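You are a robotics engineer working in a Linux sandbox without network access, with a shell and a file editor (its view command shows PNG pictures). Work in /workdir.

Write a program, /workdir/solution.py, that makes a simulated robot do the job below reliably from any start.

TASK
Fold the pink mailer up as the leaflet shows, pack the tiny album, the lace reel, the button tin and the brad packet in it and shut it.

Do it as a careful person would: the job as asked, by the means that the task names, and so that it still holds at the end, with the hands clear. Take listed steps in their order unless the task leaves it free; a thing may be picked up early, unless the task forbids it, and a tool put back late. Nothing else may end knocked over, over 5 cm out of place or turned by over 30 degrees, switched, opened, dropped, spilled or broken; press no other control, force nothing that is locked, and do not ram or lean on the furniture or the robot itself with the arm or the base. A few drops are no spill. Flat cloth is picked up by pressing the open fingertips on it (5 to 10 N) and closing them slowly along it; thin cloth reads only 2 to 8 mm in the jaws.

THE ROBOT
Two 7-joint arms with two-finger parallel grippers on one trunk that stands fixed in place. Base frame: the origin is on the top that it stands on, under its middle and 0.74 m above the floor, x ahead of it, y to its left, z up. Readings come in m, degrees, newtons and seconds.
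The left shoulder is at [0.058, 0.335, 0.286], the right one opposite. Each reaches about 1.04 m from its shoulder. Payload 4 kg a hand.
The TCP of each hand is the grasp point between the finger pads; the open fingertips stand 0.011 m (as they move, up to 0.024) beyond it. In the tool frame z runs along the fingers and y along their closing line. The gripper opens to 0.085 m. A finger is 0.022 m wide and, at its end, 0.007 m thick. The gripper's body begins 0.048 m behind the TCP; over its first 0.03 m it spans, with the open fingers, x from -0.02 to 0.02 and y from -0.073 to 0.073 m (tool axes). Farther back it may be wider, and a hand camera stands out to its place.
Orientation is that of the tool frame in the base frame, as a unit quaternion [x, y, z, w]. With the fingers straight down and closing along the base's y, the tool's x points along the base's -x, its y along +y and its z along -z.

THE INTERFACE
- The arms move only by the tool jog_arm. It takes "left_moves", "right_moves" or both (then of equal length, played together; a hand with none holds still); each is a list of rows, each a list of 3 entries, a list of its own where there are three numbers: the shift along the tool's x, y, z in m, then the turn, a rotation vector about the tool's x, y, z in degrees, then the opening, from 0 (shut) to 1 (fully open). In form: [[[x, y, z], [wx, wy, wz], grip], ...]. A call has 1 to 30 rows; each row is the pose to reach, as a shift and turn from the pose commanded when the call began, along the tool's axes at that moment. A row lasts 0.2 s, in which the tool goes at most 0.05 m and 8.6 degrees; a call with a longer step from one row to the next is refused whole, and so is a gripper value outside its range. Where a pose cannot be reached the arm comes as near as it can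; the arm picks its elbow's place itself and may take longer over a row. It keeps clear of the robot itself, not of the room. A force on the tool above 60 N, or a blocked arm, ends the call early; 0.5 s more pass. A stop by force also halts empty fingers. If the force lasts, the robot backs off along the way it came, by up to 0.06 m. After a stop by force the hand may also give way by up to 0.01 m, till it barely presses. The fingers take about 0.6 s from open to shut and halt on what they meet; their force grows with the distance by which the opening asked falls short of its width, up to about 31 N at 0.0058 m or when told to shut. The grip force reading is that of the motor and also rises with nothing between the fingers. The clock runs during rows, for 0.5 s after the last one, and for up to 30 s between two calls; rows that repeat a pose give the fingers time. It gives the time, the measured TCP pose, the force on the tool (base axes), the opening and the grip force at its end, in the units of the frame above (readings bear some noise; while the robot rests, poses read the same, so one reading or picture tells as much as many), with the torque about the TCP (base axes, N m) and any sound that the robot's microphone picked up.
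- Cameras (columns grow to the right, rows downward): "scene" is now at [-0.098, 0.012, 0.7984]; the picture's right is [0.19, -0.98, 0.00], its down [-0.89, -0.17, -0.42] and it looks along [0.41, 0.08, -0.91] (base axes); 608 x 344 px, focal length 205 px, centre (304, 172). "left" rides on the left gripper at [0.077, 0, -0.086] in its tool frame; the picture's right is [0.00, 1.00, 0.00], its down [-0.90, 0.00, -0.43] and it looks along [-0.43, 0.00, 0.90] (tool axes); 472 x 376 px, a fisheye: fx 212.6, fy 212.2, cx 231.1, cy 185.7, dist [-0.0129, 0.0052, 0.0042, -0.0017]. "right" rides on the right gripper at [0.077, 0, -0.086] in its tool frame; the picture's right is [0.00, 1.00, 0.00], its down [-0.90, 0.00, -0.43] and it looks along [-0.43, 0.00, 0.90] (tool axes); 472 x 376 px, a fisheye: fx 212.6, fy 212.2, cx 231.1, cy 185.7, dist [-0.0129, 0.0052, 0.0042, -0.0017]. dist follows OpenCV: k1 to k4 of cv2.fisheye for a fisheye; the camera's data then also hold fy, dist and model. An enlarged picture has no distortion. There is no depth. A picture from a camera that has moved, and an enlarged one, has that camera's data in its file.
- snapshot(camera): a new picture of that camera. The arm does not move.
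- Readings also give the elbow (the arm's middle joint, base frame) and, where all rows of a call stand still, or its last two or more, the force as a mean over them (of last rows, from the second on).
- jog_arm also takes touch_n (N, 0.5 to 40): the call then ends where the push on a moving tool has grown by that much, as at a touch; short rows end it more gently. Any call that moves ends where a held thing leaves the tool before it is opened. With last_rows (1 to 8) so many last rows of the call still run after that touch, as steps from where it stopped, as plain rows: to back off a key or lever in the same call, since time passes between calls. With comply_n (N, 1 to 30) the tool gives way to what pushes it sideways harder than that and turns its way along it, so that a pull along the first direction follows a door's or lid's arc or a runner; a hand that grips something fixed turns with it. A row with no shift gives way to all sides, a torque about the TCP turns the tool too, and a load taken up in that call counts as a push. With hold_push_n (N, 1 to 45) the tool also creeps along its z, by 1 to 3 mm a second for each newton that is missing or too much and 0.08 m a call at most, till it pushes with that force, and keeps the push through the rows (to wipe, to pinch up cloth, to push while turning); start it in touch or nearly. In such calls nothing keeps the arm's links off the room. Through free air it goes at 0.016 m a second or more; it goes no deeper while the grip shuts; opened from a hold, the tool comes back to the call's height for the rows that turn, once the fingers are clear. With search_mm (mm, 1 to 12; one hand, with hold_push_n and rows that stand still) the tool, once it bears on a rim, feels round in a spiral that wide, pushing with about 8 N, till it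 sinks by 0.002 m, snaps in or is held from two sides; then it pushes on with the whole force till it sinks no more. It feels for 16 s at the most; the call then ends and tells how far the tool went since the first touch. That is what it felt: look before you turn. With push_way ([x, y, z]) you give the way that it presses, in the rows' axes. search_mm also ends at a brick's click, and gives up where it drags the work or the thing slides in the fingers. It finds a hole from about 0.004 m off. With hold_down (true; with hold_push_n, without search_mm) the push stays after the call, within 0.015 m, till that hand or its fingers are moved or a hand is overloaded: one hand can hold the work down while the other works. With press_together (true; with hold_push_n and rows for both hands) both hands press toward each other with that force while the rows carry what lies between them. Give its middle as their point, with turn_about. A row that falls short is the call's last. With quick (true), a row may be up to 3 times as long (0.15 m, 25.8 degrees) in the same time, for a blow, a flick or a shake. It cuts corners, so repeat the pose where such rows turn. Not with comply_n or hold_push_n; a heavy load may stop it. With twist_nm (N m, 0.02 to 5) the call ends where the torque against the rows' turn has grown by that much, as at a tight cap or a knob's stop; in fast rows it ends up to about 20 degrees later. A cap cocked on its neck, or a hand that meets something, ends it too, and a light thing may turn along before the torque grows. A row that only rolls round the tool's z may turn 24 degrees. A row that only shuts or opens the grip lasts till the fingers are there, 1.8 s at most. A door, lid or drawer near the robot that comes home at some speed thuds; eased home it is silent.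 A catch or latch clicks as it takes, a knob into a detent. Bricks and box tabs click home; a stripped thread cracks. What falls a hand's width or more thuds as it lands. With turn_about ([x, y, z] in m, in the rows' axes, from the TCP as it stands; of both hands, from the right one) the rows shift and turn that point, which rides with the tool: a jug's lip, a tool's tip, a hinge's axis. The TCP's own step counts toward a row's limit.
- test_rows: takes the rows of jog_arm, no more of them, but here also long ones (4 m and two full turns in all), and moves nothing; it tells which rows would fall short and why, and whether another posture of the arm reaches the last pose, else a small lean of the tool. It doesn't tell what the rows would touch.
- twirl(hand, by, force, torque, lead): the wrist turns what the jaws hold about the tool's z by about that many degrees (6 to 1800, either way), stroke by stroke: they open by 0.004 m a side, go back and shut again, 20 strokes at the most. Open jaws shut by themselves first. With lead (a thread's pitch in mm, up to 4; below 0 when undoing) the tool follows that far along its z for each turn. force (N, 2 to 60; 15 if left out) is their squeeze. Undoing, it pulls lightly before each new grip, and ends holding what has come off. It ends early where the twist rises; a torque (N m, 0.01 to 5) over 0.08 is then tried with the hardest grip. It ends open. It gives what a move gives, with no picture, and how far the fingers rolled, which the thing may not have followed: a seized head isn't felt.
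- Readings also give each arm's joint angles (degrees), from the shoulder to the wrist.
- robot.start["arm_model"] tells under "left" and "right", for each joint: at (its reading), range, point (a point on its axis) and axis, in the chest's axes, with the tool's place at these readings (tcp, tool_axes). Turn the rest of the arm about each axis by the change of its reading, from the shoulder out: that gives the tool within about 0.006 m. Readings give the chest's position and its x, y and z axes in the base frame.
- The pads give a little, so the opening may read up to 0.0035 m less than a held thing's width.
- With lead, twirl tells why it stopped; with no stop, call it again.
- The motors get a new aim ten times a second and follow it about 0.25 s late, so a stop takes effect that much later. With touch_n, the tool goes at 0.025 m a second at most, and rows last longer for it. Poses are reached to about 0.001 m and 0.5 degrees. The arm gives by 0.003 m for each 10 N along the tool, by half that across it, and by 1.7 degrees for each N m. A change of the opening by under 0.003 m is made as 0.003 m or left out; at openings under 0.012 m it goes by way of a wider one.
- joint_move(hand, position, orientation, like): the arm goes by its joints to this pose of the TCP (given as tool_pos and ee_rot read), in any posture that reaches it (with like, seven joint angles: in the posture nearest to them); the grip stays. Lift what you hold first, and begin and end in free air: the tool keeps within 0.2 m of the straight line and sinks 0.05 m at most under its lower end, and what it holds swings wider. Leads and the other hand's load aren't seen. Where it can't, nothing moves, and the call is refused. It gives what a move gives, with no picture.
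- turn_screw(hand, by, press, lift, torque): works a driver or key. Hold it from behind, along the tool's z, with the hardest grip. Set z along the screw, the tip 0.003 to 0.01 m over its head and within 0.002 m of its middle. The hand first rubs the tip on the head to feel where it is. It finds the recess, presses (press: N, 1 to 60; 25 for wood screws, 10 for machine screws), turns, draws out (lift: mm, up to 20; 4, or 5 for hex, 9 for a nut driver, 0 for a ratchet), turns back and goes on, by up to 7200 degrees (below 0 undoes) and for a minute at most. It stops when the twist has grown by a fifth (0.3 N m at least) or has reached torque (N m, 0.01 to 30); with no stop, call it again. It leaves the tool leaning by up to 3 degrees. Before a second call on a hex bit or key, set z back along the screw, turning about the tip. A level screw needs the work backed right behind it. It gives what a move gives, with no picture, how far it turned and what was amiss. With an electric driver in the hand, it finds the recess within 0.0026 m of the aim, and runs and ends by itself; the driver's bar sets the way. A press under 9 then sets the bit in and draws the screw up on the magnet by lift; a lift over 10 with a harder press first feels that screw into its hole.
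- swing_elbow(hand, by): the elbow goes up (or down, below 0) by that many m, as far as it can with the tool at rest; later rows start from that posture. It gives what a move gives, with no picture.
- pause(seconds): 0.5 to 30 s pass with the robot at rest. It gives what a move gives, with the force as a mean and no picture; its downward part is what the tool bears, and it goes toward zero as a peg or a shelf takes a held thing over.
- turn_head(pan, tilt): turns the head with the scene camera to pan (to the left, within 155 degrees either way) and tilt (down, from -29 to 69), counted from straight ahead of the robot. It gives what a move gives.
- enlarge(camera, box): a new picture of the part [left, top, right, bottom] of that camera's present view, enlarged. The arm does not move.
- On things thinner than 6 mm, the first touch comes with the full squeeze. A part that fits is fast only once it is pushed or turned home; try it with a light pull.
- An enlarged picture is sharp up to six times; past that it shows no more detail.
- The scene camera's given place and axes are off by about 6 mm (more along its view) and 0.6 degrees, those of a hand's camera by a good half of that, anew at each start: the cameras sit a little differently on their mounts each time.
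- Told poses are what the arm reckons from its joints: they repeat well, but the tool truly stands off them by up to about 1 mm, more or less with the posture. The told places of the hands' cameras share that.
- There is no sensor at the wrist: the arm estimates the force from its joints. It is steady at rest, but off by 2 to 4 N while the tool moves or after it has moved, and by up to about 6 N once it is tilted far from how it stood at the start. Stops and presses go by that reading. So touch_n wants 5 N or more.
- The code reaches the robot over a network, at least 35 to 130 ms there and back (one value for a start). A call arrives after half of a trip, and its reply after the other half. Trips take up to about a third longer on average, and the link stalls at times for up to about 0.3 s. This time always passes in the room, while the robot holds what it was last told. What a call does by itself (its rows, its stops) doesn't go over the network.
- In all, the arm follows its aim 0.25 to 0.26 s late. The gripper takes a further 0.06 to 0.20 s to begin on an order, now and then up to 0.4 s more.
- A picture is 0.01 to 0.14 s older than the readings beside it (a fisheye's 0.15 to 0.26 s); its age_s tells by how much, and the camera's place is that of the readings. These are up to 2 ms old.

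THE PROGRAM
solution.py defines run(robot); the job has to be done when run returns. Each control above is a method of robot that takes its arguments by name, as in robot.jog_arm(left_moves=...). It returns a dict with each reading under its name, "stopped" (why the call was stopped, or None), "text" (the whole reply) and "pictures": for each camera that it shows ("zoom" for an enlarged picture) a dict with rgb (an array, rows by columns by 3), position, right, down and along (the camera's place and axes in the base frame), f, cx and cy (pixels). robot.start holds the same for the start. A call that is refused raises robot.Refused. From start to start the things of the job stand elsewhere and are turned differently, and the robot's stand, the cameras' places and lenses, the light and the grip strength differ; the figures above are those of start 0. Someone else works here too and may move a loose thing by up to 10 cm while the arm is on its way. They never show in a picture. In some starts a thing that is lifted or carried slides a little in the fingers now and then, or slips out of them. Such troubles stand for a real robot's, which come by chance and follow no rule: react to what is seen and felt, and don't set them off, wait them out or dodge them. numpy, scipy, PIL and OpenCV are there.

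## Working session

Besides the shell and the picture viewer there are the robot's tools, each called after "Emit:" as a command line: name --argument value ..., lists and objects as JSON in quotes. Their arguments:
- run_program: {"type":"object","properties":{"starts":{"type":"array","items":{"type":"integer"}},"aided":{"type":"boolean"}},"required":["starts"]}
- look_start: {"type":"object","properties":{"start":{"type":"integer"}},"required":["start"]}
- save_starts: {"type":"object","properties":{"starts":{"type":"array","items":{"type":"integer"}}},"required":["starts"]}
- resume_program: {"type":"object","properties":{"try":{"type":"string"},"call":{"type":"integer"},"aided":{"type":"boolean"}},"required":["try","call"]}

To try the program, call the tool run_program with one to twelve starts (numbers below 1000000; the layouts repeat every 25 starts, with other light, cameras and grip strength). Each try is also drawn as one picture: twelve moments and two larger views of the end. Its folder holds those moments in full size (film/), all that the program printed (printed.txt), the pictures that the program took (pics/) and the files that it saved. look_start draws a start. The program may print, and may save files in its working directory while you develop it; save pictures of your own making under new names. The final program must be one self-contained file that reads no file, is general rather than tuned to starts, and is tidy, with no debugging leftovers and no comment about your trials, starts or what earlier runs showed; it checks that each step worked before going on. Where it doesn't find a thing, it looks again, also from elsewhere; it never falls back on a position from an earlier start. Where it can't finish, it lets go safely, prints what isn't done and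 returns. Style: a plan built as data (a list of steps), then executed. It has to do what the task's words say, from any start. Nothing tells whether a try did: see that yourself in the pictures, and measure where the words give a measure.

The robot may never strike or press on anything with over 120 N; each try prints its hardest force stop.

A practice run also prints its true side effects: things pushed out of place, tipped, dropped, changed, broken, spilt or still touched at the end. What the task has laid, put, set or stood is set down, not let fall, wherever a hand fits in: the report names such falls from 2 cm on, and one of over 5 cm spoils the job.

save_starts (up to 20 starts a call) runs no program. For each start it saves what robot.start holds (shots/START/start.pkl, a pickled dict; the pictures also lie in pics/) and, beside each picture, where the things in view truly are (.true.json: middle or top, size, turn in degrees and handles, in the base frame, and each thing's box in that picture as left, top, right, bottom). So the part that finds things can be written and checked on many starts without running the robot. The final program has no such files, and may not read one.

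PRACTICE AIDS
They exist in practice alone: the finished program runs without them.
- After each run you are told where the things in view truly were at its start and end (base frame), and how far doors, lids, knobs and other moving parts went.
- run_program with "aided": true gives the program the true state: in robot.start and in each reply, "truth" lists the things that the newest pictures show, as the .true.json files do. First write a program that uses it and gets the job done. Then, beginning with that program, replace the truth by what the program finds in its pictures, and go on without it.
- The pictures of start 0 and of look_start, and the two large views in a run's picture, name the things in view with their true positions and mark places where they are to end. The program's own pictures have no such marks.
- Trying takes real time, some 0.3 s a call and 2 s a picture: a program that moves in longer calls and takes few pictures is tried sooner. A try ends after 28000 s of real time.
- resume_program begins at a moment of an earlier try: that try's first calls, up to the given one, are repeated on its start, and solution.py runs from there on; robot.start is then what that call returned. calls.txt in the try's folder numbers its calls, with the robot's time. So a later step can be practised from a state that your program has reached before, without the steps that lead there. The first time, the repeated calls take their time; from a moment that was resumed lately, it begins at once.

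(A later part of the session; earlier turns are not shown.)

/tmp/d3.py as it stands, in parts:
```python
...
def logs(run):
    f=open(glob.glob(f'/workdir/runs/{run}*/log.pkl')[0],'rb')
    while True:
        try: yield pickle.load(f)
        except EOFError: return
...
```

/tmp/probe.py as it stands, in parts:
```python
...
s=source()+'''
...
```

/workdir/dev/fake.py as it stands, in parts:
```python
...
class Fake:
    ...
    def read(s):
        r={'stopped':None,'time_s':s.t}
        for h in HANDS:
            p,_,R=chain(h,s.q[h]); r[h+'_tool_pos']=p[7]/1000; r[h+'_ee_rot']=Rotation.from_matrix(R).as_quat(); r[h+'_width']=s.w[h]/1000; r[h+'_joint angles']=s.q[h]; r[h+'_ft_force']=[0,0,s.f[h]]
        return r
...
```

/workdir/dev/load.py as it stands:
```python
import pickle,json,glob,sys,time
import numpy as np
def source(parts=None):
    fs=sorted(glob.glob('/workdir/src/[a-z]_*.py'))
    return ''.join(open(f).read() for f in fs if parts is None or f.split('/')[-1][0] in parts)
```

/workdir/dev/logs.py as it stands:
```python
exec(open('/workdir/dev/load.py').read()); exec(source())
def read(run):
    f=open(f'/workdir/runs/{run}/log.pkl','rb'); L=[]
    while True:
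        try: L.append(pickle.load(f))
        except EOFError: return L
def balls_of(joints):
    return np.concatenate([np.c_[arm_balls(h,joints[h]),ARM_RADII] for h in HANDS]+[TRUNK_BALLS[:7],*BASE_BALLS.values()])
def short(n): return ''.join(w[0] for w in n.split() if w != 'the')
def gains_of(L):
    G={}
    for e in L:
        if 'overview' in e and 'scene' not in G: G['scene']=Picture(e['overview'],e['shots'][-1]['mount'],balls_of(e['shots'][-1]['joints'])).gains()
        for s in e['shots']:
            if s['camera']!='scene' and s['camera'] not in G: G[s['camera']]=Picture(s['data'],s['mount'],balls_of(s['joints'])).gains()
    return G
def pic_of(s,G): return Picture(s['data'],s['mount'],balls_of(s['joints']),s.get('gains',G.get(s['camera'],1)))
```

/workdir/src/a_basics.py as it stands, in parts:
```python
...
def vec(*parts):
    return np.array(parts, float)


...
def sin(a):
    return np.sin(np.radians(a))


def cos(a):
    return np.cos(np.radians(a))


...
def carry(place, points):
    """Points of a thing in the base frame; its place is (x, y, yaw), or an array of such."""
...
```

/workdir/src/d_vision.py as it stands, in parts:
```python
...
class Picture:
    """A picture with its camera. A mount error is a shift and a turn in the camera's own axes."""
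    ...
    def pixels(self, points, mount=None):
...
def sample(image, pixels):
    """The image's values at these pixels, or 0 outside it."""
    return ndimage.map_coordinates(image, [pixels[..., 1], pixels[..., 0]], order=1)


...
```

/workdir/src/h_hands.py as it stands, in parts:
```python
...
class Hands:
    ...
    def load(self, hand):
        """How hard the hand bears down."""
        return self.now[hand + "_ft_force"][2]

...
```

Emit:
run_program --starts '[18]' --aided true

```text
start 18: the program ran to its end; ended at 5 s after 2 calls; force stops 0; side effects: none; picture: runs/103_start18/film.png
truly, at the start (base frame, m): pink mailer middle [0.254, -0.181, 0.002], turned -27.0 degrees; tiny album middle [0.576, -0.092, 0.014], turned 21.0 degrees; pink mailer inside top [0.256, -0.177, 0.003], turned -27.0 degrees; lace reel middle [0.657, -0.065, 0.014], turned 18.0 degrees; button tin middle [0.607, -0.187, 0.014], turned 10.0 degrees; brad packet middle [0.685, -0.161, 0.013], turned 14.0 degrees; pink mailer right inner wall middle [0.443, -0.278, 0.002], turned to 0.0 degrees (shut 90.0, open 0.0); pink mailer right wall top middle [0.412, -0.262, 0.002], turned to 0.0 degrees (shut 90.0, open 0.0); pink mailer right outer wall middle [0.38, -0.246, 0.002], turned to 0.0 degrees (shut 90.0, open 0.0); pink mailer right front ear middle [0.33, -0.33, 0.002], turned to -0.0 degrees (shut 90.0, open 0.0); pink mailer right back ear middle [0.419, -0.156, 0.002], turned to 0.0 degrees (shut 90.0, open 0.0); pink mailer right lid wing middle [0.453, -0.061, 0.002], turned to 0.0 degrees (shut 90.0, open 0.0); wooden goods platter middle [0.63, -0.127, 0.005], turned 18.0 degrees; pink mailer tuck flap middle [0.387, 0.077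, 0.002], turned to -0.0 degrees (shut 90.0, open 0.0); pink mailer lid middle [0.344, -0.006, 0.002], turned to 0.0 degrees (shut 90.0, open 0.0); mailer leaflet middle [0.388, 0.271, 0.133], turned -14.0 degrees
truly, at the end (base frame, m): pink mailer middle [0.254, -0.181, 0.002], turned -27.0 degrees; tiny album middle [0.576, -0.092, 0.014], turned 21.0 degrees; pink mailer inside top [0.256, -0.177, 0.003], turned -27.0 degrees; lace reel middle [0.657, -0.065, 0.014], turned 18.0 degrees; button tin middle [0.607, -0.187, 0.014], turned 10.0 degrees; brad packet middle [0.685, -0.161, 0.013], turned 14.0 degrees; pink mailer right inner wall middle [0.443, -0.278, 0.002], turned to 0.0 degrees (shut 90.0, open 0.0); pink mailer right wall top middle [0.412, -0.262, 0.002], turned to 0.0 degrees (shut 90.0, open 0.0); pink mailer right outer wall middle [0.38, -0.246, 0.002], turned to 0.0 degrees (shut 90.0, open 0.0); pink mailer right front ear middle [0.33, -0.33, 0.002], turned to -0.0 degrees (shut 90.0, open 0.0); pink mailer right back ear middle [0.419, -0.156, 0.002], turned to 0.0 degrees (shut 90.0, open 0.0); mailer leaflet middle [0.388, 0.271, 0.133], turned -14.0 degrees; wooden goods platter middle [0.63, -0.127, 0.005], turned 18.0 degrees; pink mailer right lid wing middle [0.453, -0.061, 0.002], turned to 0.0 degrees (shut 90.0, open 0.0); pink mailer front wall middle [0.209, -0.269, 0.002], turned to 0.0 degrees (shut 90.0, open 0.0); pink mailer back wall middle [0.3, -0.093, 0.002], turned to -0.0 degrees (shut 90.0, open 0.0)
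truly, parts that move: pink mailer right inner wall turns from 90 (shut) to 0 (open) degrees: 0 at the start, 0 to 0 on the way, 0 at the end; pink mailer right wall top turns from 90 (shut) to 0 (open) degrees: 0 at the start, 0 to 0 on the way, 0 at the end; pink mailer right outer wall turns from 90 (shut) to 0 (open) degrees: 0 at the start, 0 to 0 on the way, 0 at the end; pink mailer right front ear turns from 90 (shut) to 0 (open) degrees: -0 at the start, -0 to -0 on the way, -0 at the end; pink mailer right back ear turns from 90 (shut) to 0 (open) degrees: 0 at the start, 0 to 0 on the way, 0 at the end; pink mailer right lid wing turns from 90 (shut) to 0 (open) degrees: 0 at the start, 0 to 0 on the way, 0 at the end; pink mailer tuck flap turns from 90 (shut) to 0 (open) degrees: -0 at the start, -0 to -0 on the way, -0 at the end; pink mailer lid turns from 90 (shut) to 0 (open) degrees: 0 at the start, 0 to 0 on the way, 0 at the end
True
time_s: 3.7
left_tool_pos: [0.4517, 0.4048, 0.3803]
left_ee_rot: [0.805, -0.579, 0.056, -0.115]
left_ft_force: [23.7, -38.8, -1.7]
left_torque: [3.41, 1.87, -0.38]
left_width: 0.0853
left_gripper_force: 0.1
left_joint angles: [-5.6, 1.5, 1.5, 93.4, 5.4, 71.4, 77.4]
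left_elbow: [0.0701, 0.3361, 0.706]
chest position: [0.0001, -0.0001, 0.286]
chest axes: [[1.0, 0.0, -0.0004], [0.0, 1.0, 0.0005], [0.0004, -0.0005, 1.0]]
head pan, tilt: [-24.0, 58.5]
[23.2, -39.0, -2.1]
```

```bash
cd /workdir; python3 - <<'E'
exec(open('/workdir/dev/load.py').read()); exec(source())
import os
rows=[]
for n in (18,23,218,223,243,248):
    if not os.path.exists(f'shots/{n}'): continue
    for c in ('scene','left','right'):
        T={t['name']:t for t in json.load(open(f'/workdir/shots/{n}/pics/000_{c}.true.json'))['things']}
        if 'mailer leaflet' in T and c=='scene': print(n,T['mailer leaflet'])
    st=pickle.load(open(f'/workdir/shots/{n}/start.pkl','rb'))
    if n in (18,23):
        rows.append(np.hstack([cv2.resize(st['pictures'][c]['rgb'],None,fx=1.3,fy=1.3,interpolation=cv2.INTER_CUBIC) for c in ('left','right')]))
cv2.imwrite('pics/s.png',np.vstack(rows)[...,::-1])
E
```

```text
18 {'name': 'mailer leaflet', 'centre': [0.388, 0.271, 0.133], 'size': [0.42, 0.193, 0.265], 'yaw': -14.0, 'tilt': 0, 'foot_top_z': [0.0, 0.265], 'box': [62, 116, 193, 289]}
23 {'name': 'mailer leaflet', 'centre': [0.225, -0.04, 0.136], 'size': [0.42, 0.193, 0.265], 'yaw': -100.0, 'tilt': 0, 'foot_top_z': [0.003, 0.268], 'box': [134, 140, 314, 276]}
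218 {'name': 'mailer leaflet', 'centre': [0.388, 0.271, 0.133], 'size': [0.42, 0.193, 0.265], 'yaw': -14.0, 'tilt': 0, 'foot_top_z': [0.0, 0.265], 'box': [143, 102, 250, 236]}
223 {'name': 'mailer leaflet', 'centre': [0.225, -0.04, 0.136], 'size': [0.42, 0.193, 0.265], 'yaw': -100.0, 'tilt': 0, 'foot_top_z': [0.003, 0.268], 'box': [117, 151, 311, 300]}
243 {'name': 'mailer leaflet', 'centre': [0.388, 0.271, 0.133], 'size': [0.42, 0.193, 0.265], 'yaw': -14.0, 'tilt': 0, 'foot_top_z': [0.0, 0.265], 'box': [171, 38, 295, 202]}
248 {'name': 'mailer leaflet', 'centre': [0.225, -0.04, 0.136], 'size': [0.42, 0.193, 0.265], 'yaw': -100.0, 'tilt': 0, 'foot_top_z': [0.003, 0.268], 'box': [153, 149, 328, 275]}
```

View /workdir/pics/s.png

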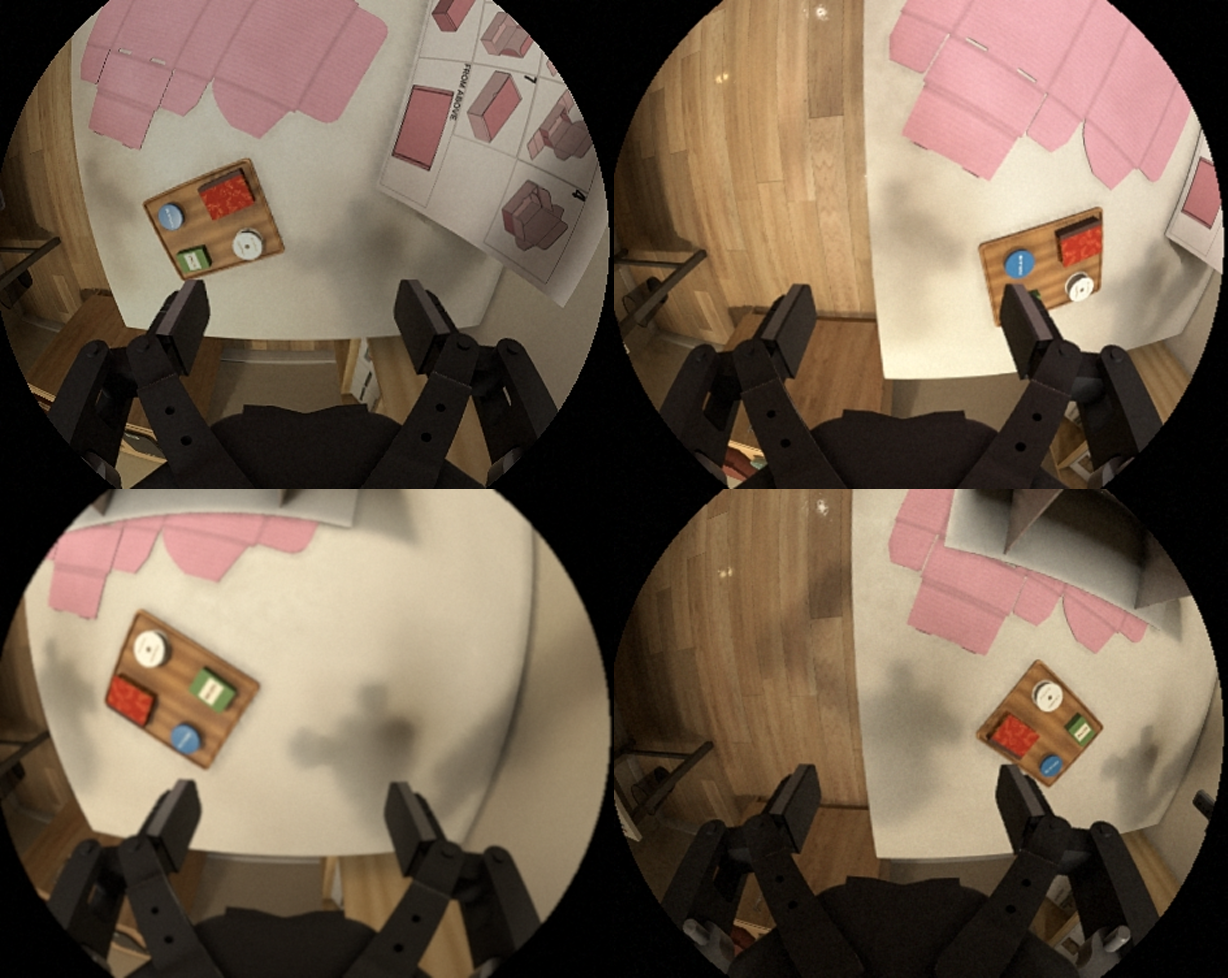

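```bash
cd /workdir; python3 - <<'E'
exec(open('/workdir/dev/load.py').read()); exec(source())
ims=[]
for n in (18,218,243,23,223,248):
    T={t['name']:t for t in json.load(open(f'/workdir/shots/{n}/pics/000_scene.true.json'))['things']}; t=T['mailer leaflet']
    place=vec(1000*t['centre'][0],1000*t['centre'][1],t['yaw']); z0=1000*t['foot_top_z'][0]
    st=pickle.load(open(f'/workdir/shots/{n}/start.pkl','rb')); pic=Picture(st['pictures']['scene'],np.zeros(6),np.zeros((0,4)))
    u,v=np.meshgrid(np.arange(-260,260,1.25),np.arange(350,-50,-1.25)); a=63
    P=np.stack([u,-96.5+v*cos(a),z0+v*sin(a)],-1); px=pic.pixels(carry(place,P)).astype(np.float32)
    im=cv2.remap(st['pictures']['scene']['rgb'],px[...,0],px[...,1],cv2.INTER_CUBIC)
    cv2.rectangle(im,(40,int(53/1.25)),(376,280),(0,0,255),1); ims.append(im)
cv2.imwrite('pics/s.png',np.vstack([np.hstack(ims[:3]),np.hstack(ims[3:])])[...,::-1])
E
```

```text
(no output)
```

View /workdir/pics/s.png

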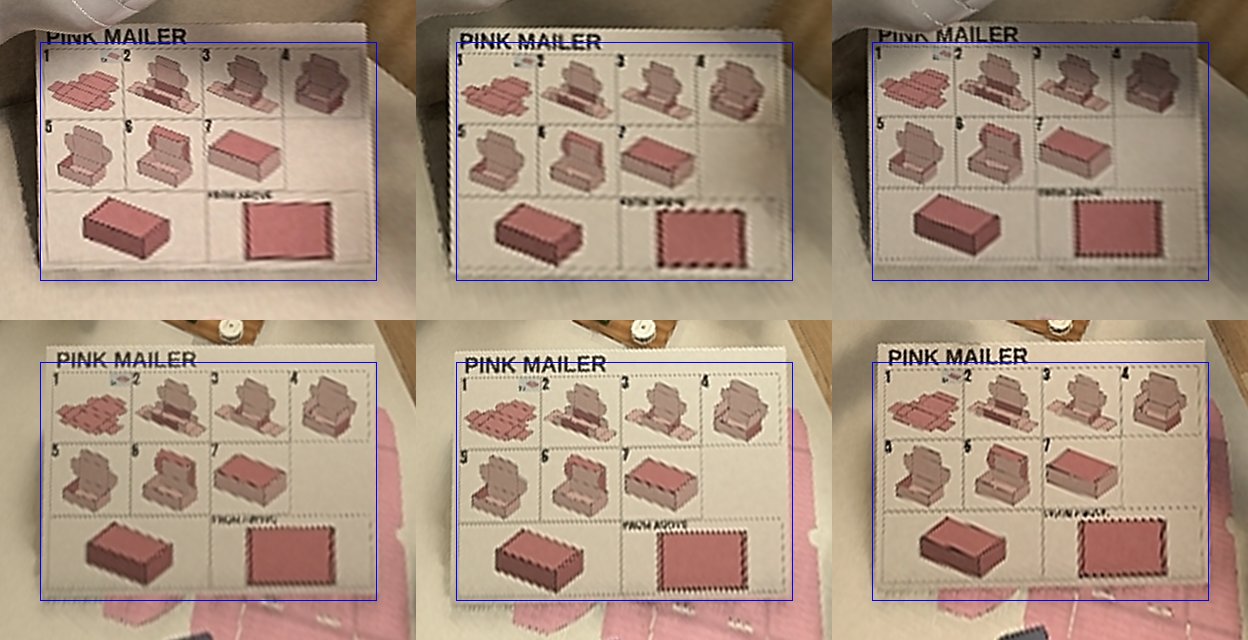

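```bash
cd /workdir; python3 - <<'E'
exec(open('/workdir/dev/logs.py').read())
L=read('093_start218'); G=gains_of(L)
e=[e for e in L if e['kind']=='track'][0]; mounts={s['camera']:s['mount'] for x in L for s in x['shots'] if x['kind']!='cal'}
views=[Picture(e['overview'],mounts['scene'],np.zeros((0,4)))]+[Picture(s['data'],np.zeros(6),np.zeros((0,4))) for s in L[0]['shots'] if s['camera']!='scene']
place=vec(388,271,-14); rows=[]
for a,y0 in ((55,-96.5),(58,-90)):
    ims=[]
    for pic in (views[0],views[1],views[3]):
        u,v=np.meshgrid(np.arange(-260,260,1.25),np.arange(370,-30,-1.25))
        P=np.stack([u,y0+v*cos(a),v*sin(a)],-1); px=pic.pixels(carry(place,P)).astype(np.float32)
        im=cv2.remap(pic.data['rgb'],px[...,0],px[...,1],cv2.INTER_CUBIC)
        cv2.rectangle(im,(40,int((370-265/sin(a))/1.25)),(376,296),(0,0,255),1); ims.append(im)
    rows.append(np.hstack(ims))
cv2.imwrite('pics/s.png',np.vstack(rows)[...,::-1])
E
```

```text
(no output)
```

View /workdir/pics/s.png

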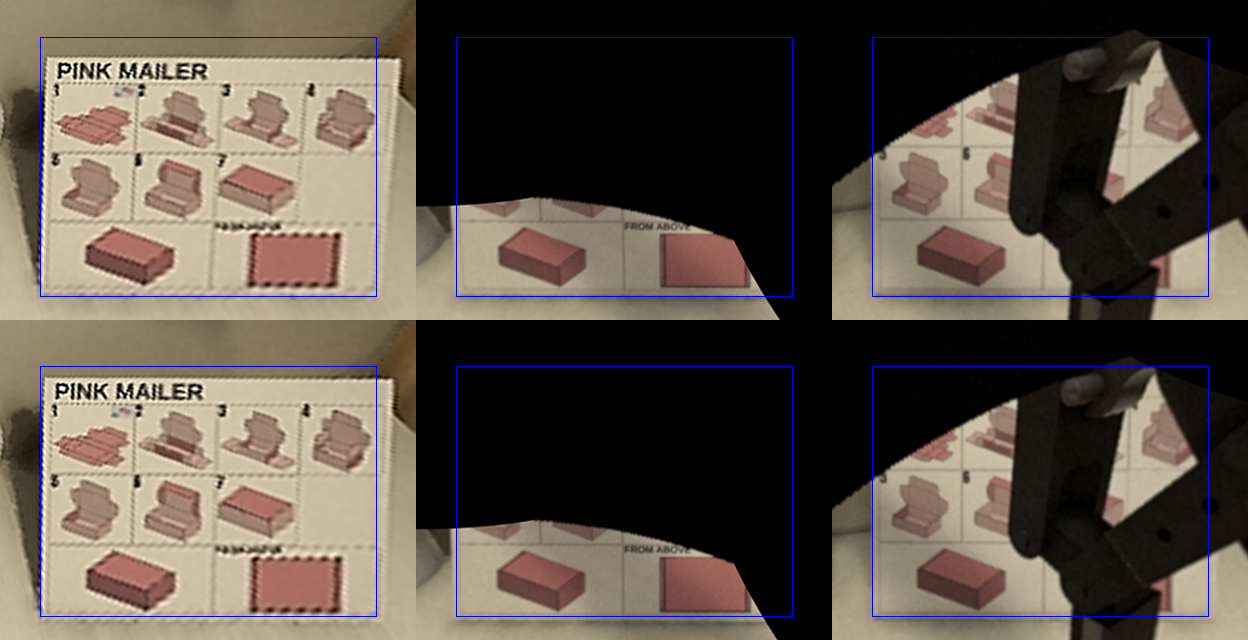

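```bash
cd /workdir; python3 - <<'E'
exec(open('/workdir/dev/logs.py').read())
L=read('093_start218'); G=gains_of(L)
e=[e for e in L if e['kind']=='track'][0]; mounts={s['camera']:s['mount'] for x in L for s in x['shots'] if x['kind']!='cal'}
pic=Picture(e['overview'],mounts['scene'],np.zeros((0,4)),G['scene'])
place=vec(388,271,-14); ims=[]
for a,y0 in ((60,-94),(62,-94)):
    u,v=np.meshgrid(np.arange(-260,260,1.),np.arange(340,-30,-1.))
    P=np.stack([u,y0+v*cos(a),v*sin(a)],-1); px=pic.pixels(carry(place,P)).astype(np.float32)
    im=cv2.remap(pic.data['rgb'],px[...,0],px[...,1],cv2.INTER_CUBIC)
    cv2.rectangle(im,(50,int(340-265/sin(a))),(470,340),(0,0,255),1)
    pk=sample(pic.pink,px); lab,n=ndimage.label(pk>0.04)
    print(a,[(round(u[lab==i].mean()),round(v[lab==i].mean()),round(np.ptp(u[lab==i])),round(np.ptp(v[lab==i])),(lab==i).sum()) for i in range(1,n+1) if (lab==i).sum()>300])
    ims.append(np.vstack([im,cv2.cvtColor(np.uint8(np.clip(pk*1200+40,0,255)),cv2.COLOR_GRAY2RGB)]))
cv2.imwrite('pics/s.png',np.hstack(ims)[...,::-1])
E
```

```text
60 [(-145, 219, 83, 46, np.int64(2726)), (-47, 217, 55, 32, np.int64(1204)), (69, 209, 26, 17, np.int64(336)), (169, 204, 26, 23, np.int64(439)), (-40, 155, 49, 47, np.int64(1210)), (55, 143, 82, 52, np.int64(2717)), (-169, 130, 22, 22, np.int64(373)), (-51, 122, 40, 17, np.int64(350)), (-99, 51, 107, 73, np.int64(5358)), (105, 45, 114, 72, np.int64(7949))]
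62 [(-148, 223, 82, 46, np.int64(2709)), (-51, 221, 54, 33, np.int64(1194)), (64, 213, 26, 17, np.int64(332)), (163, 208, 27, 23, np.int64(442)), (-43, 159, 49, 47, np.int64(1213)), (52, 147, 81, 52, np.int64(2735)), (-170, 133, 21, 22, np.int64(381)), (-54, 125, 39, 18, np.int64(356)), (-100, 52, 107, 74, np.int64(5480)), (104, 47, 114, 73, np.int64(8131))]
```

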